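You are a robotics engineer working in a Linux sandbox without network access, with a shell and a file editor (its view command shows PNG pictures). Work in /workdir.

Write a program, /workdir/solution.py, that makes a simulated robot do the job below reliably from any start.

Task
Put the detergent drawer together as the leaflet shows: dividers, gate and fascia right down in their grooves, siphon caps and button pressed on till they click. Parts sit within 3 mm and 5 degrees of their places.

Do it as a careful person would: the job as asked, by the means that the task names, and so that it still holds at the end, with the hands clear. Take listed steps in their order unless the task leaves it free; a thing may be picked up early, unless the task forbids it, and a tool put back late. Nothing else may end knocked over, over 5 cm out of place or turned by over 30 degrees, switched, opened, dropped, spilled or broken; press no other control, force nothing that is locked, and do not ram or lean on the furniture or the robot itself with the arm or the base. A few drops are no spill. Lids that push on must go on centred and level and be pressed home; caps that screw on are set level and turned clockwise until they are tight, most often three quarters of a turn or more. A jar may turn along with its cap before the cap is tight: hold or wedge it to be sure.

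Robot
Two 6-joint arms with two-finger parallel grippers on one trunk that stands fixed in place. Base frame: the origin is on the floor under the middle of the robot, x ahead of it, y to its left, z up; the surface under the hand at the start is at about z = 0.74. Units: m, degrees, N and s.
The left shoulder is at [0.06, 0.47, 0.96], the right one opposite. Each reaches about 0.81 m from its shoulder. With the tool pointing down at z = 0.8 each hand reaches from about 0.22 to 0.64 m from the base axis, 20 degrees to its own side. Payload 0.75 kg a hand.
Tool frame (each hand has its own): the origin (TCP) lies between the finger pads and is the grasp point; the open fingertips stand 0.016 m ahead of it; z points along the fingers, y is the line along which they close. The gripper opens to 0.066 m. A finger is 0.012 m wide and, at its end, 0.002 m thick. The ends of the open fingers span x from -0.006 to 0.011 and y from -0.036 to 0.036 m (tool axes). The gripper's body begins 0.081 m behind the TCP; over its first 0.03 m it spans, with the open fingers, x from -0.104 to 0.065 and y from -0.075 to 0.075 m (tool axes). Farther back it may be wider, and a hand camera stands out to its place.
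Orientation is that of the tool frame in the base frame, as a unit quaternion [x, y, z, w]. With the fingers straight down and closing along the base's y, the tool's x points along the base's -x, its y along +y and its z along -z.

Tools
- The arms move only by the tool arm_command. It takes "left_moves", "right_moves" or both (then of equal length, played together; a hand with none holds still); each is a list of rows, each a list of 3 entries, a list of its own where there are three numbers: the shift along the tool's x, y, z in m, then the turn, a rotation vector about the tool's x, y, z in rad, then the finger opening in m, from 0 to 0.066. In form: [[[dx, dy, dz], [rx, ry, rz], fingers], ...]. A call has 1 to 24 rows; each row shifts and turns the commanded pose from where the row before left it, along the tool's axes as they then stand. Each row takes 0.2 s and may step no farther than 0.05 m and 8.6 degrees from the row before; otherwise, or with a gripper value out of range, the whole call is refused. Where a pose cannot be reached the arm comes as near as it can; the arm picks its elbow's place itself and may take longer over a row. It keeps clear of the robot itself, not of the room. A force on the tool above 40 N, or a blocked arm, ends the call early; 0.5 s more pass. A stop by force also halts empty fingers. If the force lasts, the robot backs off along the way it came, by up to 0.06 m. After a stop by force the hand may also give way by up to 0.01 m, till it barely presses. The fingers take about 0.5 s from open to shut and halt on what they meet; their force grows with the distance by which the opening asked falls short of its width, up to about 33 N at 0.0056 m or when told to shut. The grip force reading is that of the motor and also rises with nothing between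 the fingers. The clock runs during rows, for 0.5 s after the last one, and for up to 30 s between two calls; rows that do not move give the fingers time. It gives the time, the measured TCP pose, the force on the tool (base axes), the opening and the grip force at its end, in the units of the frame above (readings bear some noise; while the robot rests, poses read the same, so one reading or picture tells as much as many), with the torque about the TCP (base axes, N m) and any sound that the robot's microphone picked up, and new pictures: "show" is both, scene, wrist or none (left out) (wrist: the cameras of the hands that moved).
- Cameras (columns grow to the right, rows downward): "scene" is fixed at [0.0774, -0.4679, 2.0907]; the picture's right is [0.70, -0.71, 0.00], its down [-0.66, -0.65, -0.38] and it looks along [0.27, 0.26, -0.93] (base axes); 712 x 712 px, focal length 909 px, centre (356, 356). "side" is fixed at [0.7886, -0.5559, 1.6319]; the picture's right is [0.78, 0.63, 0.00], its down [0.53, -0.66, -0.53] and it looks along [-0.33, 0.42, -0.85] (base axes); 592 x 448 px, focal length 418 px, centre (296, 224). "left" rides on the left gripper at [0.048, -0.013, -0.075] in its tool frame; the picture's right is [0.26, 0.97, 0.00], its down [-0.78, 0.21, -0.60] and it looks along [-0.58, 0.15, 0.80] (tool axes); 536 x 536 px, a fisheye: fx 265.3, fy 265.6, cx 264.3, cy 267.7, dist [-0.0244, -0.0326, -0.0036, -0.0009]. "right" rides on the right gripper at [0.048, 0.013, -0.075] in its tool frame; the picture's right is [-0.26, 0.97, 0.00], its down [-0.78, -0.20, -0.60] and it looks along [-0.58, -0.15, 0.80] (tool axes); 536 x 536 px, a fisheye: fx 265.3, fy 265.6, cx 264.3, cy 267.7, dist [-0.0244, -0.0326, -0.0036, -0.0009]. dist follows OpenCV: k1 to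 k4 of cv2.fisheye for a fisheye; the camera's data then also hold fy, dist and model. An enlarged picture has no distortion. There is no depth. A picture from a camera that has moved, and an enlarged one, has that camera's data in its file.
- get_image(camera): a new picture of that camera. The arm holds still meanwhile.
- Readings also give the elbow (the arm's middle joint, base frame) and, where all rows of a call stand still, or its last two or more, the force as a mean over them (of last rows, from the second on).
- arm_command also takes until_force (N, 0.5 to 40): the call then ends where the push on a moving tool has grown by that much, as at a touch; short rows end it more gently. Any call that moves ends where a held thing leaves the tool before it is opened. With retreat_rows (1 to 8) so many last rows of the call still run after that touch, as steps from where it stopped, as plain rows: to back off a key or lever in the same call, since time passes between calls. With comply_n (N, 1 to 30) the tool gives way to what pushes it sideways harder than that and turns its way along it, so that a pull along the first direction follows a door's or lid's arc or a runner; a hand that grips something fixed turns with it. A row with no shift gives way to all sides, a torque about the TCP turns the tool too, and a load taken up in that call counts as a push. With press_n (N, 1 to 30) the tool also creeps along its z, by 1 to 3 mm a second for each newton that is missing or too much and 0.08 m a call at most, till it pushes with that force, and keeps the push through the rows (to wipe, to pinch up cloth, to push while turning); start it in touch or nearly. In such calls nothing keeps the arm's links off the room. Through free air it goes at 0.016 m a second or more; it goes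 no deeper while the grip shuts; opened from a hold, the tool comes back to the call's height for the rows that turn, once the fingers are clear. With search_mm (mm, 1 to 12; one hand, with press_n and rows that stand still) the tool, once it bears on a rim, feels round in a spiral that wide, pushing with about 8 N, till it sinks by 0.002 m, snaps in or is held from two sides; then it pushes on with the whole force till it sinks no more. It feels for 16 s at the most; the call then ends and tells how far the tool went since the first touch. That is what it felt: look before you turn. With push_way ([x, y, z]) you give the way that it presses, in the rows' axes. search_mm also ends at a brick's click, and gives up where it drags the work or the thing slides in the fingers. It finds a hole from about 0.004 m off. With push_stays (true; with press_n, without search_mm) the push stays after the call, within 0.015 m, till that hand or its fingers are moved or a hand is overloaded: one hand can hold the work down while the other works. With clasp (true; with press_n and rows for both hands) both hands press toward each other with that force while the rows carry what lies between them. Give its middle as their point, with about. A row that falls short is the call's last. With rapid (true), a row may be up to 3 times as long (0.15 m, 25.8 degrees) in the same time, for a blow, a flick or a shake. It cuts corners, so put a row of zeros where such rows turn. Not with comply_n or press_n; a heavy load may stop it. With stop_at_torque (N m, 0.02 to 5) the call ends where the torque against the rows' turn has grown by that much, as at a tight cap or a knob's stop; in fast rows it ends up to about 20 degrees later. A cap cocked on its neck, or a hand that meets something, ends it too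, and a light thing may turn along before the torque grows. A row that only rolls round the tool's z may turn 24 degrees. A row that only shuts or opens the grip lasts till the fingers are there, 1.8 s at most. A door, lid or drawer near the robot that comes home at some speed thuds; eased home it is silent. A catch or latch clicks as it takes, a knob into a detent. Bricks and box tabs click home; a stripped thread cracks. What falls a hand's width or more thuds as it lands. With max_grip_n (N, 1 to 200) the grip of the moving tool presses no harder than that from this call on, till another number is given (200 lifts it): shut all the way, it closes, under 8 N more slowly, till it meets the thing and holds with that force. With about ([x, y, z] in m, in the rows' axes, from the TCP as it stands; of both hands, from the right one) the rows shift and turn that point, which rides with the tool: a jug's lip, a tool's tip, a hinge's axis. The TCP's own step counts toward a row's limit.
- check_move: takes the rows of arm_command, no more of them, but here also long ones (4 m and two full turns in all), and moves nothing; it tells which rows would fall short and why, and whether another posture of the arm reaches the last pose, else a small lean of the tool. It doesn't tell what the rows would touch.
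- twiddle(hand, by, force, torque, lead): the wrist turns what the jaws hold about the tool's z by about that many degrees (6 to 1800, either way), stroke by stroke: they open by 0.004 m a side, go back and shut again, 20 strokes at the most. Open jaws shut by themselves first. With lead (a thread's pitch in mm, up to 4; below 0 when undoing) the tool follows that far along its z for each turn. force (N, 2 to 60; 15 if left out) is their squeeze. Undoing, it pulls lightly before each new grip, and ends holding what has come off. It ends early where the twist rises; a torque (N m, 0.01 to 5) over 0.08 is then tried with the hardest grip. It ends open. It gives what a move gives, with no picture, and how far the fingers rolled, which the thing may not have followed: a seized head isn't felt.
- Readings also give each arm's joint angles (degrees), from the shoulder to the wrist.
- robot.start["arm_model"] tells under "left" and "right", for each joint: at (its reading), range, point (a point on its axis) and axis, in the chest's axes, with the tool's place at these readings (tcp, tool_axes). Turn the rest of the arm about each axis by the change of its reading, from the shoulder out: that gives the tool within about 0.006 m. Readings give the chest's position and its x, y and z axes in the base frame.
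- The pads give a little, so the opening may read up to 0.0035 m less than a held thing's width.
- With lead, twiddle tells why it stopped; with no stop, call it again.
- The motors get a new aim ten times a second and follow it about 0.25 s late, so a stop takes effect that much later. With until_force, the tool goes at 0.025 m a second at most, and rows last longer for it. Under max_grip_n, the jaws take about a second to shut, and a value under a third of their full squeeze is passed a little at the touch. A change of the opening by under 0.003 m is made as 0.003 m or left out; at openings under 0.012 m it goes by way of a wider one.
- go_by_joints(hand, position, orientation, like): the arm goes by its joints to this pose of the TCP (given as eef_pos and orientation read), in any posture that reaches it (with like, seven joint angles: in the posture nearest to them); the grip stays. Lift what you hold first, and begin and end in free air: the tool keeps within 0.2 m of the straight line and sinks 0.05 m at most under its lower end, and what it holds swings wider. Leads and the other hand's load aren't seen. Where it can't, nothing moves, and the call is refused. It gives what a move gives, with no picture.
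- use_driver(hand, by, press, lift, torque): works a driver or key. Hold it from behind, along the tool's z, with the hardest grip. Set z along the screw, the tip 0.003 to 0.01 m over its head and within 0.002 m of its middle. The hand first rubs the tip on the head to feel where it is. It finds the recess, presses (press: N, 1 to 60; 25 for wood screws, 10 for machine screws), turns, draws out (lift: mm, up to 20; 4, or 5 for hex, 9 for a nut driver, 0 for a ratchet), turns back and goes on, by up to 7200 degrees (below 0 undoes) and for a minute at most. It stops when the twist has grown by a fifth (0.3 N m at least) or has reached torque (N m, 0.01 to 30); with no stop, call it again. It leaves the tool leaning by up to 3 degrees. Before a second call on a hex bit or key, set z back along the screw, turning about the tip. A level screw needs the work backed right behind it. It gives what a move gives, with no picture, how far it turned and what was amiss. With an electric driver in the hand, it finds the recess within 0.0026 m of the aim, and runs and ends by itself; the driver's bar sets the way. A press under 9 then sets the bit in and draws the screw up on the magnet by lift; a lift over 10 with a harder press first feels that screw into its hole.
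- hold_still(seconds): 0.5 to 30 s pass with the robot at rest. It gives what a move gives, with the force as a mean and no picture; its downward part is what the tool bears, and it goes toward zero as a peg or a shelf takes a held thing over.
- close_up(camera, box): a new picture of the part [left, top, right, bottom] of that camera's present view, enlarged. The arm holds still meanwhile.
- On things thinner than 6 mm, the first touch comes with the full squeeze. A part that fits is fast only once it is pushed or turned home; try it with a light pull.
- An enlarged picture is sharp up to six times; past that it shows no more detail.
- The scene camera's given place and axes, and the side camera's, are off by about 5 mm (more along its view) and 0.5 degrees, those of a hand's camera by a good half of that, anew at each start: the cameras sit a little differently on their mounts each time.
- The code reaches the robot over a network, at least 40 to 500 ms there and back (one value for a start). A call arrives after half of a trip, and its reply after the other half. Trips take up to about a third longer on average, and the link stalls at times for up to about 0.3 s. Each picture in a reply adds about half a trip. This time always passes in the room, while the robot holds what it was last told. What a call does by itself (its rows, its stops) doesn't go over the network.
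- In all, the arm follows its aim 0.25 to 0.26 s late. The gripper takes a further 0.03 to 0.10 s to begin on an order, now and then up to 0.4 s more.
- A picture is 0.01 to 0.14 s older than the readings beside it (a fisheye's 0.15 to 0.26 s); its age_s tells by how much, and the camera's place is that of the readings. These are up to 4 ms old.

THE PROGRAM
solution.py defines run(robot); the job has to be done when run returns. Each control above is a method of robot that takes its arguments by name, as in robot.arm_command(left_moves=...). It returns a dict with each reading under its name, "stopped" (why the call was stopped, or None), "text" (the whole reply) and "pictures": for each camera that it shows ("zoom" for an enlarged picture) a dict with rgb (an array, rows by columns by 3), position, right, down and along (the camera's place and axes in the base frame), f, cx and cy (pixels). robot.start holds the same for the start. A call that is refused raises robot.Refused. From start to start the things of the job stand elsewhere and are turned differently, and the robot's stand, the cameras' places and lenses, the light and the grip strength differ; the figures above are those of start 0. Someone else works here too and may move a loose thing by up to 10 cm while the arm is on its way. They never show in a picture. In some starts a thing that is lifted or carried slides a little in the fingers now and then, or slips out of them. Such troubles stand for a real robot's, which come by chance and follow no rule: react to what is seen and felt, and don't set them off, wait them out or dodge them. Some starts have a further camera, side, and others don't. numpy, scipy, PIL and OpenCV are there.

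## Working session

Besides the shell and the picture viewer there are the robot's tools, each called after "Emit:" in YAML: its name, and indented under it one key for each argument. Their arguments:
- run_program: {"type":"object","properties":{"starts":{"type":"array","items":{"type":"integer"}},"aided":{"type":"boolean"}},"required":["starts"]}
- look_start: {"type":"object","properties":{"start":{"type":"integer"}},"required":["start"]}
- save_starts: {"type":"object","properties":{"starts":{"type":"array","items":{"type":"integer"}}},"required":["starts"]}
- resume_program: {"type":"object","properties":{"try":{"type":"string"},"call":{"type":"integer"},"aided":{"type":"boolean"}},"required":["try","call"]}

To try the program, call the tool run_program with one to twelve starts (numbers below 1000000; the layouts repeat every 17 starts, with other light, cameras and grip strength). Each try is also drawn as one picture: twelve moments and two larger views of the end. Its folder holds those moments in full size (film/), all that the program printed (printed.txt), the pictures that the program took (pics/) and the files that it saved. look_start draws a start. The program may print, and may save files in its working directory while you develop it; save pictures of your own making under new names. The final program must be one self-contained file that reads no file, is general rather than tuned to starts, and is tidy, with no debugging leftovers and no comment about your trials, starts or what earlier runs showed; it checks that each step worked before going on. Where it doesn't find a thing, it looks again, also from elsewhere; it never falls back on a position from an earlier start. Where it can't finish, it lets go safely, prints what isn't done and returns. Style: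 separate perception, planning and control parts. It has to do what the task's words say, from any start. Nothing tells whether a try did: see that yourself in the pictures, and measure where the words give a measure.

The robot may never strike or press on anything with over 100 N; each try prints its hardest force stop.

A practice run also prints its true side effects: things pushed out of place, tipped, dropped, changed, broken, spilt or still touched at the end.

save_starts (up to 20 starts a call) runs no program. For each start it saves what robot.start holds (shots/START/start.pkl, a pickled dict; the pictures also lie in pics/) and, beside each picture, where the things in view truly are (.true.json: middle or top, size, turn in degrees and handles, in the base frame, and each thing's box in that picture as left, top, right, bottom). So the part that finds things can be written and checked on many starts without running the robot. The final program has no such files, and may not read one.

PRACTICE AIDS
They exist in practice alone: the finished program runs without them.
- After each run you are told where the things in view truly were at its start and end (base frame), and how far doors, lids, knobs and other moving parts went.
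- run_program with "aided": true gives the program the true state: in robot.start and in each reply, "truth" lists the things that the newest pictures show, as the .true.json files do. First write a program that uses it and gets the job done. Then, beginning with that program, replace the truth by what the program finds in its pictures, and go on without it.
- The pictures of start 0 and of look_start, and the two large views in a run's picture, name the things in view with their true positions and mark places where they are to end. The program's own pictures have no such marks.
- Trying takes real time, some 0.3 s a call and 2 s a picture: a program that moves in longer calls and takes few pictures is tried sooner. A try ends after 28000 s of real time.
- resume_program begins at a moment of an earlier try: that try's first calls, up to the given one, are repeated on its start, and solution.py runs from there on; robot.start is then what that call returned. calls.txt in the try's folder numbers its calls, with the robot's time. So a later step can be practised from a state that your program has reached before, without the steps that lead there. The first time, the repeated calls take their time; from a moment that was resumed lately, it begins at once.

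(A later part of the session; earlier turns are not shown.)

```bash
cd /workdir && cat src/30_edges.py src/35_calibration.py src/40_cameras.py
```

```text
# ======================================================================================
# Perception: fitting shapes to the edges in pictures
# ======================================================================================

TONES = ("other", "white", "blue", "green", "orange", "grey", "wood", "peg", "hole", "robot", "finger")
TONE = {name: i for i, name in enumerate(TONES)}
LIGHTNESS = np.array([0.33, 0.95, 0.45, 0.40, 0.50, np.nan, 0.62, 0.33, np.nan, np.nan, 0.05])


class Frame:
    """A pose relative to a parent frame (or the room), with how well it is known."""

    def __init__(self, T, parent=None, spread=None):
        self.T, self.parent = T.copy(), parent
        self.expected, self.information = None, None
        if spread is not None:
            self.expect(spread)

    def expect(self, spread, T=None):
        """Lets fits move the frame; spread is in mm and degrees along its own axes."""
        if T is not None:
            self.T = T.copy()
        sigma = np.asarray(spread, float) * MM_DEG
        self.expected, self.information = self.T.copy(), np.diag(sigma ** -2.0)

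    def world(self):
        return self.T if self.parent is None else self.parent.world() @ self.T

    def chain(self):
        return [self] + (self.parent.chain() if self.parent else [])


class Body:
    """Solids that ride on a frame."""

    def __init__(self, solids, frame):
        self.solids, self.frame = solids, frame

    def middle(self):
        return apply(self.frame.world(), self.solids[0].centre)


class View:
    """One undistorted picture, and the frame of the camera that took it."""

    def __init__(self, picture, frame):
        self.frame, self.f = frame, picture["f"]
        self.centre = np.array([picture["cx"], picture["cy"]]) - 0.5
        self.rgb = picture["rgb"]
        self.image = cv2.GaussianBlur(self.rgb.astype(np.float32), (0, 0), 0.7)
        self.size = np.array(self.rgb.shape[1::-1])
        self.blockers = []

    def project(self, points):
        local = apply(inverse(self.frame.world()), points)
        return local[..., :2] / np.maximum(local[..., 2:], 1e-3) * self.f + self.centre

    def rays(self, pixels):
        plane = (np.asarray(pixels, float) - self.centre) / self.f
        local = np.concatenate([plane, np.ones(plane.shape[:-1] + (1,))], -1)
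        return unit(local) @ self.frame.world()[:3, :3].T

    def contains(self, pixels, margin=2):
        return ((pixels >= margin) & (pixels <= self.size - 1 - margin)).all(-1)

    def sample(self, pixels, image=None):
        image = self.image if image is None else image
        grid = pixels.reshape(len(pixels), -1, 2).astype(np.float32)
        values = cv2.remap(image, grid[..., 0], grid[..., 1], cv2.INTER_LINEAR,
                           borderMode=cv2.BORDER_REPLICATE)
        return values.reshape(pixels.shape[:-1] + image.shape[2:])


def cast(bodies, origin, rays):
    """What each ray meets first: distance, tone, surface normal and the body's index."""
    depth = np.full(len(rays), np.inf)
    tone, owner = np.zeros(len(rays), int), np.full(len(rays), -1)
    normal = np.tile(Z, (len(rays), 1))
    for index, body in enumerate(bodies):
        T = body.frame.world()
        local_origin, local_rays = apply(inverse(T), origin), rays @ T[:3, :3]
        for solid in body.solids:
            towards = solid.centre - local_origin
            slack = towards @ towards - solid.radius ** 2
            close = np.flatnonzero(local_rays @ towards >= np.sqrt(slack) if slack > 0
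                                   else np.ones(len(rays), bool))
            if not len(close):
                continue
            t, face = solid.cast(local_origin, local_rays[close])
            nearer = t < depth[close]
            hit = close[nearer]
            depth[hit], tone[hit], owner[hit] = t[nearer], TONE[solid.tone], index
            normal[hit] = solid.normals[face[nearer]] @ T[:3, :3].T
    return depth, tone, normal, owner


def tone_match(tone, colours):
    """How well colours (..., 3) suit the tones of their rows, from 0 to 1."""
    r, g, b = np.moveaxis(colours + 6.0, -1, 0)
    blue = ramp(b / r, 1.05, 1.4)
    green = ramp(g / np.maximum(r, b), 1.08, 1.3)
    orange = ramp(r / g, 1.5, 1.8) * ramp(r / b, 2.4, 3.2)
    plain = 1 - np.maximum(np.maximum(blue, green), orange)
    pale = ramp(b / r, 0.55, 0.75)
    by_tone = {"blue": blue, "green": green, "orange": orange, "grey": plain * pale,
               "white": plain * (0.3 + 0.7 * pale) * ramp(g, 35, 70),
               "wood": plain * (1 - ramp(b / r, 0.72, 0.9))}
    match = np.ones(r.shape)
    for name, value in by_tone.items():
        rows = tone == TONE[name]
        match[rows] = value[rows]
    return match


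class Edges:
    """Points on the edges of a body that a view should show, and what the view has there."""

    def __init__(self, view, body, bodies, spacing, reach):
        self.view, self.body = view, body
        self._choose_points(spacing)
        if len(self.points):
            self._keep_visible([b for b in bodies if b is not body] + view.blockers, reach)
        if len(self.points):
            self._read_profiles(reach)

    def _choose_points(self, spacing):
        view, T = self.view, self.body.frame.world()
        eye = apply(inverse(T), view.frame.world()[:3, 3])
        ends, source = [], []
        for number, solid in enumerate(self.body.solids):
            facing = (solid.normals @ eye > solid.offsets)[solid.edge_faces]
            pair = solid.normals[solid.edge_faces]
            sharp = (pair[:, 0] * pair[:, 1]).sum(1) < 0.85
            shown = np.flatnonzero((facing[:, 0] != facing[:, 1]) | (facing.all(1) & sharp))
            ends.append(solid.corners[solid.edges[shown]])
            source.append(np.c_[np.full(len(shown), number), shown])
        ends, source = np.concatenate(ends), np.concatenate(source)
        pixels = view.project(apply(T, ends))
        length = np.minimum(norm(pixels[:, 1] - pixels[:, 0], axis=1), 2500)
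        counts = np.round(np.where(length > 2.5, np.maximum(length / spacing, 1), 0)).astype(int)
        edge = np.repeat(np.arange(len(ends)), counts)
        rank = np.arange(len(edge)) - np.repeat(np.cumsum(counts) - counts, counts)
        self.share, self.source = (rank + 0.5) / counts[edge], source[edge]
        along = ends[edge, 1] - ends[edge, 0]
        self.points = ends[edge, 0] + self.share[:, None] * along
        self.weight = np.minimum(length[edge] / counts[edge] / spacing, 1.0)
        self.pixels = view.project(apply(T, self.points))
        tangent = unit(view.project(apply(T, self.points + 1e-4 * unit(along))) - self.pixels)
        self.normal = np.c_[-tangent[:, 1], tangent[:, 0]]
        ahead = apply(inverse(view.frame.world()) @ T, self.points)[:, 2] > 0.02
        self._keep(view.contains(self.pixels, 4) & ahead)

    def _keep(self, rows):
        for name in ("points", "pixels", "normal", "weight", "share", "source"):
            setattr(self, name, getattr(self, name)[rows])

    def _keep_visible(self, others, reach):
        view, count = self.view, len(self.points)
        eye = view.frame.world()[:3, 3]
        distance = norm(apply(self.body.frame.world(), self.points) - eye, axis=1)
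        sides = np.concatenate([self.pixels - 0.25 * self.normal, self.pixels + 0.25 * self.normal])
        depth, tone, normal, owner = (a.reshape((2, count) + a.shape[1:]) for a in
                                      cast([self.body] + others, eye, view.rays(sides)))
        slack = np.maximum(0.4 * MM, 3 * distance / view.f)
        seen = (depth > distance - slack).all(0) & (owner == 0).any(0)
        step = (depth.max(0) > distance + 3 * slack)
        crease = (normal[0] * normal[1]).sum(1) < 0.85
        keep = seen & (step | crease | (tone[0] != tone[1])) & (tone != TONE["robot"]).all(0)
        shade = LIGHTNESS[tone] * (0.6 + 0.4 * np.clip(normal[..., 2], 0, 1))
        contrast = np.nan_to_num(np.log(shade[1] / shade[0]))
        self._keep(keep)
        self.tones = tone[:, keep]
        self.polarity = np.where(np.abs(contrast) > 0.4, np.sign(contrast), 0)[keep]
        outline = self.tones[0] != self.tones[1]
        self.weight = self.weight * np.where(outline, 1.0, 0.5)
        self.outline = outline

    def _read_profiles(self, reach):
        view = self.view
        self.pitch = max(1.0, reach / 16)
        image = view.image if self.pitch < 1.5 else cv2.GaussianBlur(view.image, (0, 0), 0.5 * self.pitch)
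        count = int(np.ceil(reach / self.pitch)) + 2
        offsets = np.arange(-count, count + 1) * self.pitch
        line = self.pixels[:, None] + offsets[:, None] * self.normal[:, None]
        tangent = np.c_[self.normal[:, 1], -self.normal[:, 0]][:, None] * 1.5 * self.pitch
        back, middle, ahead = (view.sample(line + k * tangent, image) for k in (-1, 0, 1))
        colours = (back + middle + ahead) / 3
        level = colours.mean(2)
        scale = 25.0 + (level[:, 1:-3] + level[:, 3:-1]) / 2
        change = (colours[:, 3:-1] - colours[:, 1:-3]) / scale[..., None]
        lengthwise = norm((ahead - back)[:, 2:-2], axis=2) / scale / 1.5
        strength = np.maximum(norm(change, axis=2) - 1.5 * lengthwise, 0)
        wrong_way = change.sum(2) * self.polarity[:, None] < 0
        suits = (tone_match(self.tones[0], colours[:, :-4]) * tone_match(self.tones[1], colours[:, 4:]))
        for side, beyond in ((0, colours[:, 4:]), (1, colours[:, :-4])):
            vivid = np.isin(self.tones[side], [TONE[t] for t in ("blue", "green", "orange")]) & self.outline
            suits *= 1 - 0.8 * vivid[:, None] * tone_match(self.tones[side], beyond) ** 2 * (self.pitch > 1.5)
            wrong_way[vivid] = False
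        slope = norm(colours[:, 3:-1] - colours[:, 1:-3], axis=2)
        left, centre, right = slope[:, :-2], slope[:, 1:-1], slope[:, 2:]
        peak = (centre > left) & (centre >= right)
        fine = 0.5 * (left - right) / np.minimum(left - 2 * centre + right, -1e-6)
        quality = strength ** 2 / (strength ** 2 + 0.12 ** 2) * (0.1 + 0.9 * suits)
        quality = (quality * np.where(wrong_way, 0.1, 1) * view.contains(line[:, 2:-2]))[:, 1:-1] * peak
        best = np.argsort(-quality, axis=1)[:, :5]
        self.quality = np.take_along_axis(quality, best, 1)
        self.found = np.take_along_axis(offsets[3:-3] + self.pitch * np.clip(fine, -0.5, 0.5), best, 1)

    def offsets(self, T=None):
        """How far the points now lie, along their normals, from where they were laid out."""
        T = self.body.frame.world() if T is None else T
        return ((self.view.project(apply(T, self.points)) - self.pixels) * self.normal).sum(1)

    def pull(self, sigma):
        """For each point: how far its edge is away in pixels, and how much that is to be trusted."""
        miss = self.found - self.offsets()[:, None]
        belief = self.quality * np.exp(-0.5 * (miss / sigma) ** 2)
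        total = belief.sum(1) + 1e-9
        return (belief * miss).sum(1) / total, self.weight * total / (total + 0.15)

    def support(self, sigma=1.0):
        """For each point, from 0 to 1, how clearly the picture has an edge right there."""
        miss = self.found - self.offsets()[:, None]
        return (self.quality * np.exp(-0.5 * (miss / sigma) ** 2)).max(1)

    def jacobian(self, frame):
        """Change of the offsets with a nudge of the frame."""
        sign = (frame in self.body.frame.chain()) - (frame in self.view.frame.chain())
        if not sign:
            return np.zeros((len(self.points), 6))
        camera, F = self.view.frame.world(), frame.world()
        world = apply(self.body.frame.world(), self.points)
        local = apply(inverse(camera), world)
        depth = np.maximum(local[:, 2:], 1e-3)
        gradient = np.c_[self.normal, -(self.normal * local[:, :2]).sum(1, keepdims=True) / depth]
        gradient = (gradient * self.view.f / depth) @ camera[:3, :3].T @ F[:3, :3]
        return sign * np.c_[gradient, np.cross(apply(inverse(F), world), gradient)]


def lay_out(views, targets, others, spacing, reach):
    """Edges of all targets in all views; reach is in metres at the target."""
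    result = []
    for view, body in itertools.product(views, targets):
        distance = norm(body.middle() - view.frame.world()[:3, 3])
        pixels = float(np.clip(reach * view.f / distance, 4, 110))
        edges = Edges(view, body, dict.fromkeys([*targets, *others]), spacing, pixels)
        if len(edges.points):
            edges.reach = pixels
            result.append(edges)
    return result


def improve(groups, frames, pulls):
    """One Gauss-Newton step of the frames; pulls holds each group's misses and their weights."""
    size = 6 * len(frames)
    information, gradient = np.zeros((size, size)), np.zeros(size)
    for edges, (miss, weight) in zip(groups, pulls):
        J = np.hstack([edges.jacobian(frame) for frame in frames])
        information += (J * weight[:, None]).T @ J
        gradient += J.T @ (weight * miss)
    for k, frame in enumerate(frames):
        block = slice(6 * k, 6 * k + 6)
        information[block, block] += frame.information
        gradient[block] -= frame.information @ difference(frame.expected, frame.T)
    for frame, step in zip(frames, np.linalg.solve(information, gradient).reshape(-1, 6)):
        frame.T = nudged(frame.T, step)
    return information


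def settle(groups, frames, shares):
    """Draws the edges onto what was found, over a shrinking range."""
    for share in shares:
        pulls = []
        for edges in groups:
            sigma = max(share * edges.reach, 0.9 * edges.pitch)
            miss, trust = edges.pull(sigma)
            pulls.append((miss, trust / (sigma ** 2 * max(1.0, trust.sum() / 60))))
        information = improve(groups, frames, pulls)
    return information


def sweep(view, groups, reach, roll, count=3):
    """The best few shifts, turns and scalings in the picture of all these edges together."""
    pixels, normal, weight = (np.concatenate([getattr(g, name) for g in groups]) for name in ("pixels", "normal", "weight"))
    centre, chosen = pixels.mean(0), slice(None, None, len(pixels) // 250 + 1)
    pixels, normal, weight = pixels[chosen] - centre, normal[chosen], weight[chosen]
    cell = max(reach / 30, 2.0)
    span, size = int(reach / cell) + 1, np.percentile(norm(pixels, axis=1), 80)
    small = cv2.resize(np.log(view.image + 25), None, fx=1 / cell, fy=1 / cell, interpolation=cv2.INTER_AREA)
    across, down = (cv2.Sobel(small, cv2.CV_32F, k, 1 - k) / 4 for k in (1, 0))
    maps = np.array([norm(across * np.cos(a) + down * np.sin(a), axis=2) for a in np.arange(8) * np.pi / 8])
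    maps = np.maximum(maps - np.roll(maps, 4, 0), 0)
    maps = ndimage.gaussian_filter(maps / (maps + 0.15), (0, 0.8, 0.8))
    margin = 2 * span + 2
    maps = np.pad(maps, ((0, 0), (margin, margin), (margin, margin)), constant_values=maps.mean())
    turns = int(np.radians(roll) * size / cell / 2)
    found = []
    for angle, scale in itertools.product(np.arange(-turns, turns + 1) * 2 * cell / size, (0.95, 1, 1.05)):
        M = scale * np.array([[np.cos(angle), -np.sin(angle)], [np.sin(angle), np.cos(angle)]])
        cells = np.round((pixels @ M.T + centre + 0.5) / cell - 0.5).astype(int) + margin - span
        cells = np.clip(cells, 0, np.array(maps.shape[:0:-1]) - 2 * span - 1)
        bins = np.round((np.arctan2(normal[:, 1], normal[:, 0]) + angle) * 8 / np.pi).astype(int) % 8
        total = sum(w * maps[k, y:y + 2 * span + 1, x:x + 2 * span + 1] for (x, y), k, w in zip(cells, bins, weight))
        for _ in range(count):
            _, best, _, at = cv2.minMaxLoc(total)
            cv2.circle(total, at, 3, 0.0, -1)
            found.append((best, M, (np.array(at) - span) * cell))
    kept = []
    for _, M, shift in sorted(found, key=lambda match: -match[0]):
        if len(kept) < count and all(norm(shift - s) + size * norm(M - N, 2) > 4 * cell for N, s in kept):
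            kept.append((M, shift))
    return [[((g.pixels - centre) @ (M - np.eye(2)).T + shift) for g in groups] for M, shift in kept], cell


def search(view, targets, frames, others, reach, roll):
    """Like fit, for edges that may lie far off: up to reach (m at the targets) and roll (degrees)."""
    groups = lay_out([view], targets, others, 11, 0)
    start, best = [frame.T for frame in frames], None
    if not groups:
        return
    distance = np.median([norm(g.body.middle() - view.frame.world()[:3, 3]) for g in groups])
    matches, cell = sweep(view, groups, min(reach * view.f / distance, 250), roll)
    for moves in matches:
        for frame, T in zip(frames, start):
            frame.T = T
        for _ in range(4):
            improve(groups, frames, [((move * g.normal).sum(1) - g.offsets(), g.weight / (4 * cell) ** 2)
                                     for g, move in zip(groups, moves)])
        outcome = fit([view], targets, frames, others, 3 * cell * distance / view.f, 0.002)
        merit = sum(outcome.merit(target) for target in targets)
        if best is None or merit > best[0]:
            best = merit, [frame.T for frame in frames]
    for frame, T in zip(frames, best[1]):
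        frame.T = T


def fit(views, targets, frames, others=(), reach=0.004, finest=0.0011):
    """Moves the frames till the targets' edges lie on those of the views, coarse to fine."""
    reaches = [reach]
    while reaches[-1] > finest:
        reaches.append(reaches[-1] / 2.5)
    for r in reaches:
        groups = lay_out(views, targets, others, 7 if r == reaches[-1] else 11, r)
        information = settle(groups, frames, (0.5, 0.5, 0.4, 0.3, 0.25, 0.2, 0.15, 0.15))
    return Fit(groups, frames, information)


class Fit:
    """The outcome of a fit."""

    def __init__(self, groups, frames, information):
        self.groups, self.frames = groups, frames
        self.covariance = np.linalg.inv(information)

    def amount(self, body):
        return sum(g.weight.sum() for g in self.groups if g.body is body)

    def score(self, body):
        """The share of the body's expected edges that the pictures bear out."""
        met = sum((g.weight * g.support(1.2 * g.pitch)).sum() for g in self.groups if g.body is body)
        return met / (self.amount(body) + 3)

    def merit(self, body):
        """Edges borne out less edges missed: for choosing between rival poses."""
        return (self.score(body) - 0.22) * (self.amount(body) + 3)

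    def spread(self, frame):
        k = 6 * self.frames.index(frame)
        return np.sqrt(np.diag(self.covariance)[k:k + 6]) / MM_DEG
class Calibration:
    """Learns where a tool truly is, given its readings, from what its camera sees.

    The error is a sum of joint offsets, offsets fixed in the room and in the tool, a part that
    drifts as the posture changes, and play, which any small move may change.
    """

    STEADY = np.r_[np.radians([1.0, 1.2, 1.5, 3.0, 3.0, 3.0]), [0.012, 0.012, 0.008], np.radians([0.7] * 3),
                   np.full(3, 0.003), np.radians([0.7] * 3)]
    DRIFT = np.r_[np.full(3, 0.0018), np.radians([0.6] * 3)]
    PLAY = np.r_[np.full(3, 0.0006), np.radians([0.3] * 3)]

    def __init__(self, kinematics, q):
        self.kinematics, self.q = kinematics, q
        self.state = np.zeros(30)
        self.covariance = np.diag(np.r_[self.STEADY, self.DRIFT, self.PLAY] ** 2)

    def _fading(self, q):
        way = np.degrees(norm(q - self.q))
        return np.r_[np.ones(18), np.full(6, np.exp(-way / 60)), np.full(6, np.exp(-way / 1.5))]

    def _basis(self, q):
        R = self.kinematics.forward(q)[:3, :3]
        room = np.kron(np.eye(2), R.T)
        J = self.kinematics.jacobian(q)
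        return np.hstack([J, room, np.eye(6), room, room])

    def error(self, q):
        return self._basis(q) @ (self.state * self._fading(q))

    def true_pose(self, q):
        return nudged(self.kinematics.forward(q), self.error(q))

    def joints_for(self, T):
        """The joint readings at which the tool truly stands at T."""
        q = self.kinematics.solve(T)
        for _ in range(5):
            q = self.kinematics.solve(T @ inverse(nudged(np.eye(4), self.error(q))))
        return q

    def move_to(self, q):
        fading = self._fading(q)
        fresh = np.r_[np.zeros(18), self.DRIFT, self.PLAY] ** 2 * (1 - fading ** 2)
        self.state = self.state * fading
        self.covariance = self.covariance * np.outer(fading, fading) + np.diag(fresh)
        self.q = q

    def uncertainty(self):
        A = self._basis(self.q)
        return A @ self.covariance @ A.T

    def learn(self, T, covariance):
        """Takes in a fit of the tool's pose that began from this calibration's own belief."""
        A, prior = self._basis(self.q), self.uncertainty()
        gain = self.covariance @ A.T @ np.linalg.inv(prior)
        self.state = self.state + gain @ (difference(self.kinematics.forward(self.q), T) - A @ self.state)
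        self.covariance = self.covariance - 0.97 * gain @ (prior - covariance) @ gain.T
# ======================================================================================
# Perception: cameras
# ======================================================================================

def camera_pose(picture):
    u, _, vt = np.linalg.svd(np.c_[picture["right"], picture["down"], picture["along"]])
    return pose(picture["position"], u @ vt)


class FixedCamera:
    """A camera in the room; stitches enlarged pictures into one sharp view of a region."""

    def __init__(self, robot, name):
        self.robot, self.name = robot, name
        self.frame = Frame(camera_pose(robot.start["pictures"][name]), spread=(4, 4, 9, 0.4, 0.4, 0.1))

    def view(self, region, zoom=3):
        """A view of the convex region spanned by these points."""
        picture = self.robot.get_image(camera=self.name)["pictures"][self.name]
        whole = View(picture, self.frame)
        wanted = np.zeros(whole.rgb.shape[:2], np.uint8)
        cv2.fillConvexPoly(wanted, cv2.convexHull(np.round(whole.project(region)).astype(np.int32)), 1)
        canvas = cv2.resize(whole.rgb, None, fx=zoom, fy=zoom, interpolation=cv2.INTER_CUBIC).astype(np.float32)
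        sharp = dict(f=picture["f"] * zoom, cx=picture["cx"] * zoom, cy=picture["cy"] * zoom)
        width, height = whole.size // zoom + 2
        rows = np.flatnonzero(wanted.any(1))
        for top in self._starts(rows, height, whole.size[1]):
            columns = np.flatnonzero(wanted[top:top + height].any(0))
            for left in self._starts(columns, width, whole.size[0]):
                part = [int(v) for v in (left, top, left + width, top + height)]
                self._paste(canvas, sharp, self.robot.close_up(camera=self.name, box=part)["pictures"]["zoom"])
        return View(dict(sharp, rgb=canvas), self.frame)

    @staticmethod
    def _starts(indices, size, limit):
        if not len(indices):
            return []
        count = (indices[-1] - indices[0]) // size + 1
        first = (indices[0] + indices[-1] + 1 - count * size) // 2
        return np.clip(first + size * np.arange(count), 0, limit - size)

    @staticmethod
    def _paste(canvas, camera, tile):
        """Lays a tile on the canvas; a tile that is exposed for longer only adds its fine detail."""
        scale = camera["f"] / tile["f"]
        corner = np.array([camera["cx"], camera["cy"]]) - scale * np.array([tile["cx"], tile["cy"]])
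        low = np.maximum(np.ceil(corner), 0).astype(int)
        high = np.minimum(corner + scale * np.array(tile["rgb"].shape[1::-1]), canvas.shape[1::-1]).astype(int)
        warp = np.c_[np.eye(2) * scale, corner - low + (scale - 1) / 2]
        patch = cv2.warpAffine(tile["rgb"].astype(np.float32), warp, tuple(int(v) for v in high - low),
                               flags=cv2.INTER_CUBIC, borderMode=cv2.BORDER_REPLICATE)
        old = canvas[low[1]:high[1], low[0]:high[0]]
        patch = np.maximum(patch, 0) + 1
        gain = np.median((old[::5, ::5] + 1) / patch[::5, ::5], axis=(0, 1))
        if gain.mean() < 1:
            gain = cv2.GaussianBlur(old + 1, (0, 0), 3) / cv2.GaussianBlur(patch, (0, 0), 3)
        old[:] = patch * gain


class HandCamera:
    """The fisheye on a gripper; it is used through its enlarged, undistorted pictures."""

    FIELD = 190

    def __init__(self, robot, side, tool_frame, reading):
        self.robot, self.side = robot, side
        self.lens = robot.start["pictures"][side]
        self.nominal = inverse(reading) @ camera_pose(self.lens)
        self.frame = Frame(self.nominal, tool_frame, spread=(3, 3, 3, 0.35, 0.35, 0.35))

    def _fisheye(self, points):
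        local = apply(inverse(self.frame.world()), points)
        angle = np.minimum(np.arctan2(norm(local[:, :2], axis=1), local[:, 2]), 1.2)[:, None]
        radius = angle * (1 + (self.lens["dist"] * angle ** np.array([2, 4, 6, 8])).sum(1, keepdims=True))
        return unit(local[:, :2]) * radius * self.lens["f"]

    def view(self, points, width):
        """A view that takes in these points as far as it can, and the tool's reading at the time."""
        pixels = np.clip(self._fisheye(points), -270, 270)
        half = np.clip(np.ptp(pixels, axis=0).max() / 2, 50, self.FIELD)
        middle = (pixels.min(0) + pixels.max(0)) / 2
        while norm(np.abs(middle) + half) > self.FIELD * np.sqrt(2) + 1:
            middle, half = middle * 0.97, max(half * 0.99, 50)
        middle = middle + (self.lens["cx"], self.lens["cy"])
        part = [int(v) for v in np.clip(np.r_[middle - half, middle + half], 0, 535)]
        picture = self.robot.close_up(camera=self.side, box=part)["pictures"]["zoom"]
        view = View(picture, self.frame)
        view.blockers = [Body(finger_shapes(width), self.frame.parent)]
        return view, camera_pose(picture) @ inverse(self.nominal)

    def find_mount(self, views, widths):
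        """Places the camera on the tool by the outlines of the fingers in these views."""
        tool, groups = self.frame.parent, []
        for reach in (0.009, 0.005, 0.002, 0.001):
            groups = []
            for view, width in zip(views, widths):
                view.blockers = []
                fingers = Body(solids("finger", *(finger_corners(side, width / 2 / MM) for side in (-1, 1))), tool)
                for edges in lay_out([view], [fingers], [], 6, reach):
                    edges.weight = edges.weight * edges.outline * (edges.points[:, 2] > -0.02)
                    groups.append(edges)
            settle(groups, [self.frame], (0.5, 0.5, 0.4, 0.3, 0.2, 0.15))
        score = sum((g.weight * g.support(1.5)).sum() for g in groups) / sum(g.weight.sum() for g in groups)
        note("mount", self.side, round(score, 2), difference(self.nominal, self.frame.T) / MM_DEG)  #DEV
        if score < 0.4:
            self.frame.T = self.nominal
        return score >= 0.4
```

```bash
cd /workdir && cat src/45_survey.py src/47_world.py
```

```text
# ======================================================================================
# Perception: finding the things on the table
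# ======================================================================================

class Thing(Body):
    """One of the things of the job, and where it is believed to be."""

    def __init__(self, name, T):
        self.name, self.kind = name, KINDS[name]
        super().__init__(self.kind.solids, Frame(T))
        self.seated, self.held, self.score = False, False, 0.0

    def pose(self):
        return self.frame.world()

    def middle(self):
        return apply(self.pose(), self.kind.centre)

    def corners(self):
        return apply(self.pose(), self.kind.corners)

    def attach(self, parent, T):
        self.frame.parent, self.frame.T = parent, T.copy()

    def loosen(self, shift, tilt, lift, turn):
        """Lets fits move it about its middle: mm sideways, degrees of tilt, mm up, degrees round z."""
        self.loosen_about(pose(self.middle()), (shift, shift, lift, tilt, tilt, turn))

    def loosen_about(self, pivot, spread):
        """Lets fits move it, by so many mm and degrees, along and about the axes of a pose."""
        self.frame.expect(np.ones(6))
        R, arm = pivot[:3, :3].T @ self.pose()[:3, :3], apply(inverse(self.pose()), pivot[:3, 3])
        at_pivot = np.block([[R, R @ np.cross(np.eye(3), arm).T], [np.zeros((3, 3)), R]])
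        self.frame.information = at_pivot.T @ np.diag((np.array(spread) * MM_DEG) ** -2.0) @ at_pivot

    def square_up(self):
        """A round thing that lies is rolled, in the mind only, till its y is level."""
        if self.kind.turns > 4 and abs(self.pose()[2, 2]) < 0.8:
            self.frame.T = self.frame.T @ pose(rotation=rot(Z, heading(self.pose()[2, :2])))


def ground(boards, points):
    """Height of the table, or of a board on it, under each point."""
    height = np.full(len(points), TABLE)
    for board in boards:
        local = apply(inverse(board.pose()), points)
        height[(np.abs(local[:, :2]) < board.solids[0].corners.max(0)[:2]).all(1)] = TABLE + BOARD
    return height


def come_to_rest(kind, T, boards):
    """T set down on the table and the boards; over a board's edge it tips."""
    points, middle = apply(T, kind.skin), apply(T, kind.centre)
    floor = ground(boards, points)
    if floor.min() < floor.max():
        sunk = np.c_[points[:, :2] - middle[:2], floor - points[:, 2]]
        planes = ConvexHull(sunk, qhull_options="QJ").equations
        planes = planes[planes[:, 2] > 0.8]
        if len(planes):
            normal = planes[np.argmin(-planes[:, 3] / planes[:, 2]), :3]
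            T = turned(T, exp_rot(np.cross(Z, normal)), middle)
            points = apply(T, kind.skin)
    return shifted(T, Z * (ground(boards, points) - points[:, 2]).max())


class Chart:
    """A view laid flat on the table, with a map of where it shows each tone."""

    LOW, HIGH, CELL = np.array([0.1, -0.75]), np.array([0.95, 0.65]), 0.001

    def __init__(self, view):
        self.eye = view.frame.world()[:3, 3]
        x, y = np.meshgrid(*(np.arange(a, b, self.CELL) for a, b in zip(self.LOW, self.HIGH)))
        points = np.stack([x, y, np.full_like(x, TABLE + BOARD)], -1)
        pixels = view.project(points)
        self.seen = view.contains(pixels) & (apply(inverse(view.frame.world()), points)[..., 2] > 0.02)
        r, g, b = np.moveaxis(view.sample(pixels) + 6, -1, 0)
        warm = self.seen & (b < 0.8 * r) & (g < 0.95 * r) & (b > 0.4 * r)
        wood = np.median((b / r)[warm]) if warm.any() else 0.65
        blue, green = ramp(b / r, 1.2, 1.45), ramp(g / np.maximum(r, b), 1.06, 1.2)
        pale = ramp(b / r / wood, 1.1, 1.25) * (1 - blue) * (1 - green)
        table = self._table(warm & (pale < 0.5), x, y)
        light = np.log(g / np.median(g[table]))
        self.light = light.astype(np.float32)
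        maps = {"blue": blue, "green": green, "orange": ramp(r / g, 1.35, 1.65) * ramp(r / b * wood, 1.7, 2.1),
                "white": pale * ramp(light, -0.6, 0.1), "grey": pale * (1 - ramp(light, 0.5, 0.8)),
                "yellow": ramp(g / b * wood, 1.4, 1.7) * ramp(g / r, 0.7, 0.75)}
        self.maps = {tone: (values * (table if tone in ("white", "grey") else self.seen)).astype(np.float32)
                     for tone, values in maps.items()}

    def _table(self, wooden, x, y):
        """The cells of the table top; notes the line x = edge[0] + edge[1] * y of its near edge."""
        wooden = cv2.morphologyEx(wooden.astype(np.uint8), cv2.MORPH_OPEN, np.ones((15, 15), np.uint8))
        outlines = cv2.findContours(wooden, cv2.RETR_EXTERNAL, cv2.CHAIN_APPROX_SIMPLE)[0]
        self.edge = np.array([self.LOW[0], 0.0])
        if not outlines:
            return self.seen
        outline = max(outlines, key=cv2.contourArea)
        table = cv2.drawContours(np.zeros(wooden.shape, np.uint8), [outline], 0, 1, -1)
        rows = np.flatnonzero(table.any(1))[::10]
        line = stats.siegelslopes(x[rows, table[rows].argmax(1)], y[rows, 0])
        if abs(line.slope) < 0.1:
            self.edge = np.array([line.intercept, line.slope])
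        cv2.fillConvexPoly(table, cv2.convexHull(outline), 1)
        return (table > 0) & self.seen & (x > self.edge[0] + self.edge[1] * y + 0.004)

    def cells(self, points):
        """Where points show on the chart, as column and row."""
        share = (TABLE + BOARD - self.eye[2]) / np.minimum(points[:, 2:] - self.eye[2], -0.02)
        return (self.eye[:2] + share * (points[:, :2] - self.eye[:2]) - self.LOW) / self.CELL

    def point(self, cell, height):
        flat = np.r_[self.LOW + np.asarray(cell) * self.CELL, TABLE + BOARD]
        return self.eye + (flat - self.eye) * (height - self.eye[2]) / (flat[2] - self.eye[2])

    def strike_out(self, body, margin=4):
        corners = apply(body.frame.world(), np.concatenate([solid.corners for solid in body.solids]))
        hull = cv2.convexHull(np.round(self.cells(corners)).astype(np.int32))
        for values in self.maps.values():
            cv2.fillConvexPoly(values, hull, 0.0)
            cv2.polylines(values, [hull], True, 0.0, 2 * margin)

    def blobs(self, tone, least, count=4):
        """The cells of the largest patches of a tone."""
        mask = cv2.morphologyEx((self.maps[tone] > 0.5).astype(np.uint8), cv2.MORPH_CLOSE, np.ones((5, 5), np.uint8))
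        _, labels, sizes, _ = cv2.connectedComponentsWithStats(mask)
        order = 1 + np.argsort(-sizes[1:, cv2.CC_STAT_AREA])[:count]
        return [np.argwhere(labels == k)[:, ::-1] for k in order if sizes[k, cv2.CC_STAT_AREA] >= least]

    def cloth(self):
        """A body that surely holds the yellow cloth, if there is one."""
        for cells in self.blobs("yellow", 8000, 1):
            outline = cv2.approxPolyDP(cv2.convexHull(cells.astype(np.int32)), 4, True)[:, 0]
            rim = [self.point(cell, TABLE + 0.015) for cell in outline]
            middle = np.mean(rim, 0)
            corners = [p + Z * h for p in rim for h in (-0.015, 0.02)] + [(p + middle) / 2 + Z * 0.07 for p in rim]
            return Body([Solid(np.array(corners) / MM, "other")], Frame(np.eye(4)))

    def board_guesses(self, kind, count):
        """Flat poses at which the board's outline runs along a step up in brightness."""
        step = 3
        light = cv2.resize(self.light, None, fx=1 / step, fy=1 / step, interpolation=cv2.INTER_AREA)
        side = int(norm(light.shape))
        a, b = np.round(kind.corners.max(0)[:2] / self.CELL / step).astype(int)
        found = []
        for yaw in np.arange(0, 180, 1.5):
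            warp = cv2.getRotationMatrix2D((light.shape[1] / 2, light.shape[0] / 2), yaw, 1)
            warp[:, 2] += (side - np.array(light.shape[::-1])) / 2
            upright = cv2.warpAffine(light, warp, (side, side))
            quality = 0
            for axis, half, length in ((1, a, (1, 2 * b)), (0, b, (2 * a, 1))):
                rise = np.roll(upright, -1, axis) - np.roll(upright, 1, axis)
                for sense in (1, -1):
                    quality = quality + np.roll(cv2.blur(np.clip(sense * rise / 0.25, -0.3, 1), length), sense * half, axis)
            for _ in range(2):
                _, best, _, at = cv2.minMaxLoc(quality)
                cv2.circle(quality, at, int(a), 0.0, -1)
                cell = cv2.invertAffineTransform(warp) @ np.r_[at, 1] * step + (step - 1) / 2
                found.append((best / 4, flat_pose(*self.point(cell, TABLE + BOARD)[:2], TABLE, yaw)))
        return self._distinct(kind, sorted(found, key=lambda guess: -guess[0]), count)

    def leaflet_guesses(self):
        """Poses that put the leaflet's foot on a side of the largest white patch."""
        found = []
        for cells in self.blobs("white", 20000, 1):
            hull = cv2.approxPolyDP(cv2.convexHull(cells.astype(np.int32)), 6, True)[:, 0]
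            hull = np.array([self.point(cell, TABLE) for cell in hull])
            for a, b in zip(hull, np.roll(hull, -1, 0)):
                inward = unit(np.cross(Z, b - a))
                inward *= np.sign(inward @ (hull.mean(0) - a))
                if norm(b - a) > 0.15 and inward[0] > 0.5:
                    for foot in (a + 0.21 * unit(b - a), b - 0.21 * unit(b - a)):
                        found.append(pose(foot + 0.096 * inward, np.c_[np.cross(inward, Z), inward, Z]))
        return found

    def guesses(self, kind, boards, count):
        """Resting poses whose outline best matches the map of the thing's tone."""
        step = 1 if kind.radius < 0.05 else 2
        values = cv2.resize(self.maps[kind.tone], None, fx=1 / step, fy=1 / step, interpolation=cv2.INTER_AREA)
        half = int(1.25 * kind.radius / self.CELL / step) + 6
        values = cv2.copyMakeBorder(values, 2 * half, 2 * half, 2 * half, 2 * half, cv2.BORDER_CONSTANT)
        found = []
        for cells in self.blobs(kind.tone, 1500 * kind.radius):
            low, high = cells.min(0) // step, cells.max(0) // step + 1
            window = values[low[1] + half:high[1] + 3 * half, low[0] + half:high[0] + 3 * half]
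            spot = self.point(cells.mean(0), TABLE + BOARD)
            floor = ground(boards, spot[None])[0]
            for rest in kind.rests:
                span = 360 / (kind.turns if rest[2, 2] > 0.5 else 1)
                for yaw in np.arange(0, span, min(0.25 / kind.radius, 10)):
                    T = kind.resting(rot(Z, yaw) @ rest, *spot[:2], floor)
                    middle = apply(T, kind.centre)
                    template = self._template(kind, T, self.cells(middle[None])[0], step, half)
                    _, best, _, at = cv2.minMaxLoc(cv2.matchTemplate(window, template, cv2.TM_CCORR))
                    there = self.point((low + at) * step + (step - 1) / 2, middle[2])
                    found.append((best, shifted(T, there - middle)))
        return self._distinct(kind, sorted(found, key=lambda guess: -guess[0]), count)

    def _template(self, kind, T, centre, step, half):
        """Rewards the tone within the thing's outline, most on its top, and none of it around."""
        whole, top = np.zeros((2, 2 * half + 1, 2 * half + 1), np.uint8)
        summit = apply(T, kind.corners)[:, 2].max()
        for solid in kind.solids:
            corners = apply(T, solid.corners)
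            for mask, points in ((whole, corners), (top, corners[corners[:, 2] > summit - 0.013])):
                if len(points):
                    cells = (self.cells(points) - centre) / step + half
                    cv2.fillConvexPoly(mask, cv2.convexHull(np.round(cells * 8).astype(np.int32)), 1, shift=3)
        around = cv2.dilate(whole, np.ones((7, 7), np.uint8)) - whole
        return sum(weight * mask / max(mask.sum(), 1)
                   for weight, mask in ((0.5, whole), (0.5, top), (-1.0, around))).astype(np.float32)

    @staticmethod
    def _distinct(kind, ranked, count):
        kept = []
        for quality, T in ranked:
            if len(kept) == count or quality < max(0.12, 0.6 * ranked[0][0]):
                break
            if all(gap(T, other)[1] > 25 or gap(T, other)[0] > 0.6 * kind.radius for other in kept):
                kept.append(T)
        return kept


def best_fit(views, thing, guesses, others, reach=0.006):
    """Tries the thing at each guess and leaves it at the best; tells that one's score."""
    best = (-np.inf, 0.0, thing.frame.T)
    for T in guesses:
        thing.frame.T = T
        if thing.name in FURNITURE:
            thing.loosen(15, 0.05, 0.05, 5)
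        else:
            thing.loosen(8, 3, 1, 8)
        outcome = fit(views, [thing], [thing.frame], others, reach)
        if outcome.merit(thing) > best[0]:
            best = (outcome.merit(thing), outcome.score(thing), thing.frame.T)
    thing.frame.T = best[2]
    return best[1]


def find(name, view, chart, known):
    """The thing of that name which the view shows beside the known ones, or None."""
    kind, boards = KINDS[name], [t for t in known if t.kind.tone == "wood"]
    if name == "leaflet":
        guesses = chart.leaflet_guesses()
    elif kind.tone == "wood":
        guesses = chart.board_guesses(kind, 3)
    elif name == "drawer":
        guesses = [shifted(T, Z * (TABLE - T[2, 3])) for T in chart.guesses(kind, boards, 4)]
    else:
        guesses = [come_to_rest(kind, T, boards) for T in chart.guesses(kind, boards, 4)]
    if name in ("short divider", "gate"):
        guesses += [board.pose() @ flat_pose(x * MM, y * MM, BOARD, 90) for board in boards
                    if board.name == "divider board" for x, y in RAILS]
    guesses = [T for T in guesses if all(norm(apply(T, kind.centre) - t.middle()) > 0.3 * kind.radius
                                         for t in known if t.kind.tone != "wood" or kind.tone == "wood")]
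    if not guesses:
        return None
    thing = Thing(name, guesses[0])
    best_fit([view], thing, guesses, known, 0.012 if name in FURNITURE else 0.005)
    T, middle = thing.pose(), thing.middle()
    turns = (0, 90, 180, 270) if kind.tone == "wood" else (0,) if name == "leaflet" else (0, 180)
    twins = [turned(T, rot(Z, turn), middle) for turn in turns]
    if name not in FURNITURE:
        twins = [T] + [come_to_rest(kind, turned(twin, level(twin), middle), boards) for twin in twins]
    thing.score = best_fit([view], thing, twins, known, 0.012 if kind.tone == "wood" else 0.004)
    note("find", name, round(thing.score, 2))  #DEV
    return thing if thing.score > (0.1 if name == "leaflet" else 0.27) else None


def find_all(names, view, chart, known):
    """Adds what it finds to the known things; of rivals for a place the clearer one gets it."""
    for _, group in itertools.groupby(names, lambda name: KINDS[name].tone):
        wanted = list(group)
        while wanted:
            found = [find(name, view, chart, known) for name in dict.fromkeys(wanted)]
            wanted = [name for name in wanted if any(thing and thing.name == name for thing in found)]
            fresh = []
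            for thing in sorted(filter(None, found), key=lambda thing: -thing.score):
                if all(norm(thing.middle() - t.middle()) > thing.kind.radius + t.kind.radius for t in fresh):
                    fresh.append(thing)
                    wanted.remove(thing.name)
                    if thing.kind.tone != "wood":
                        chart.strike_out(thing, 15 if thing.name == "leaflet" else 4)
            known += fresh


def level(T):
    """The smallest turn that makes one of T's axes upright."""
    axis = T[:3, np.argmax(np.abs(T[2, :3]))]
    across = np.cross(axis * np.sign(axis[2]), Z)
    return exp_rot(unit(across) * np.arcsin(min(norm(across), 1.0)))
# ======================================================================================
# Perception: keeping track of everything
# ======================================================================================

class Trouble(Exception):
    """A step did not go as planned."""


def cube(middle, half):
    return middle + np.array(box(*[(-half, half)] * 3))


class World:
    """The things on the table, as the fixed cameras and the hands' cameras show them."""

    REGION = np.array(box((0.2, 0.72), (-0.62, 0.48), (TABLE + BOARD,)))

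    def __init__(self, robot):
        self.camera = FixedCamera(robot, "scene")
        self.things, self.fixtures, self.edge = [], [], None

    def named(self, name):
        return [thing for thing in self.things if thing.name == name]

    @property
    def drawer(self):
        return self.named("drawer")[0]

    @property
    def boards(self):
        return [thing for thing in self.things if thing.kind.tone == "wood"]

    def obstacles(self):
        return [thing for thing in self.things if not thing.held] + self.fixtures

    def survey(self, parts):
        """Finds the furniture and these loose parts from above, with the arms out of the way."""
        view = self.camera.view(self.REGION)
        chart, found = Chart(view), []
        find_all(FURNITURE[:3], view, chart, found)
        first = self.edge is None
        if first:
            for thing in found:
                thing.loosen(15, 0.02, 0.02, 3)
            fit([view], found, [view.frame] + [thing.frame for thing in found], reach=0.003)
            chart = Chart(view)
            chart.strike_out(found[0])
            self.edge = chart.edge
        cloth = chart.cloth()
        if cloth:
            chart.strike_out(cloth)
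        find_all([name for name in KINDS for _ in range((list(FURNITURE[3:]) + parts).count(name))], view, chart, found)
        self.things = found
        if first:
            self.fixtures = [self._side_wall()] + [cloth] * bool(cloth)
        for thing in found:
            thing.square_up()
        note("survey", [(t.name, round(t.score, 2)) for t in found])  #DEV

    def _side_wall(self):
        """The table ends at a wall on the right: the hands stay near the things on that side."""
        y = min(thing.corners()[:, 1].min() for thing in self.things) / MM - 140
        return Body(solids("other", box((-100, 1000), (y - 200, y), (0, 2000))), Frame(np.eye(4)))

    def look(self, arm, points, sought=None, checked=None):
        """Fits the tool and the things in view to a picture from the hand.

        A thing that is sought may have been moved; one that is checked may stand off its seat.
        """
        view, reading = arm.camera.view(points, arm.width)
        arm.take_reading(reading)
        tool, doubt = arm.frame, arm.calibration.uncertainty()
        tool.expected, tool.information = tool.T.copy(), np.linalg.inv(doubt)
        seen = [thing for thing in self.things if thing.name != "leaflet"
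                and view.contains(view.project(apply(thing.pose(), thing.kind.skin)), -20).sum() > 4]
        standing = [thing for thing in seen if not thing.held]
        movable = [thing for thing in seen if not thing.seated or thing is checked]
        if not standing:
            return None
        distance = min(norm(thing.middle() - view.frame.world()[:3, 3]) for thing in standing)
        shift, turn = np.sqrt(np.diag(doubt).reshape(2, 3).max(1))
        reach = 3 * np.hypot(shift, turn * distance)
        if reach > 0.006:
            search(view, standing, [tool], seen, reach, np.degrees(2.5 * turn))
        if sought in standing:
            sought.loosen(15, 0.05, 0.1, 8) if sought.name in FURNITURE else sought.loosen(15, 3, 1, 8)
            search(view, self.with_parts(sought), [sought.frame], seen, 0.02, 12)
        for thing in movable:
            self._loosen(thing, tool, thing is sought or thing is checked)
        outcome = fit([view], seen, [tool] + [thing.frame for thing in movable], (), 0.003, 0.0008)
        for thing in seen:
            thing.score = outcome.score(thing)
        if max(thing.score for thing in standing) > 0.3:
            arm.calibration.learn(tool.T, outcome.covariance[:6, :6])
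        show(view, outcome, arm, seen)  #DEV
        return outcome

    def with_parts(self, thing):
        return [other for other in self.things if thing.frame in other.frame.chain()]

    @staticmethod
    def _loosen(thing, tool, unsure):
        if thing.held:
            thing.loosen_about(tool.T @ pose(FINGERTIP - 0.007 * Z), (1.5, 0.5, 1.5, 1.5, 3, 1.5))
        elif thing.kind.tone == "wood":
            thing.loosen(0.5, 0.05, 0.1, 0.2)
        elif thing.name == "drawer":
            thing.loosen(5 if unsure else 2, 0.05, 0.1, 3 if unsure else 1)
        elif thing.seated:
            thing.loosen(1, 2, 5, 1)
        else:
            thing.loosen(5 if unsure else 1.5, 2, 0.7, 4 if unsure else 2)
```

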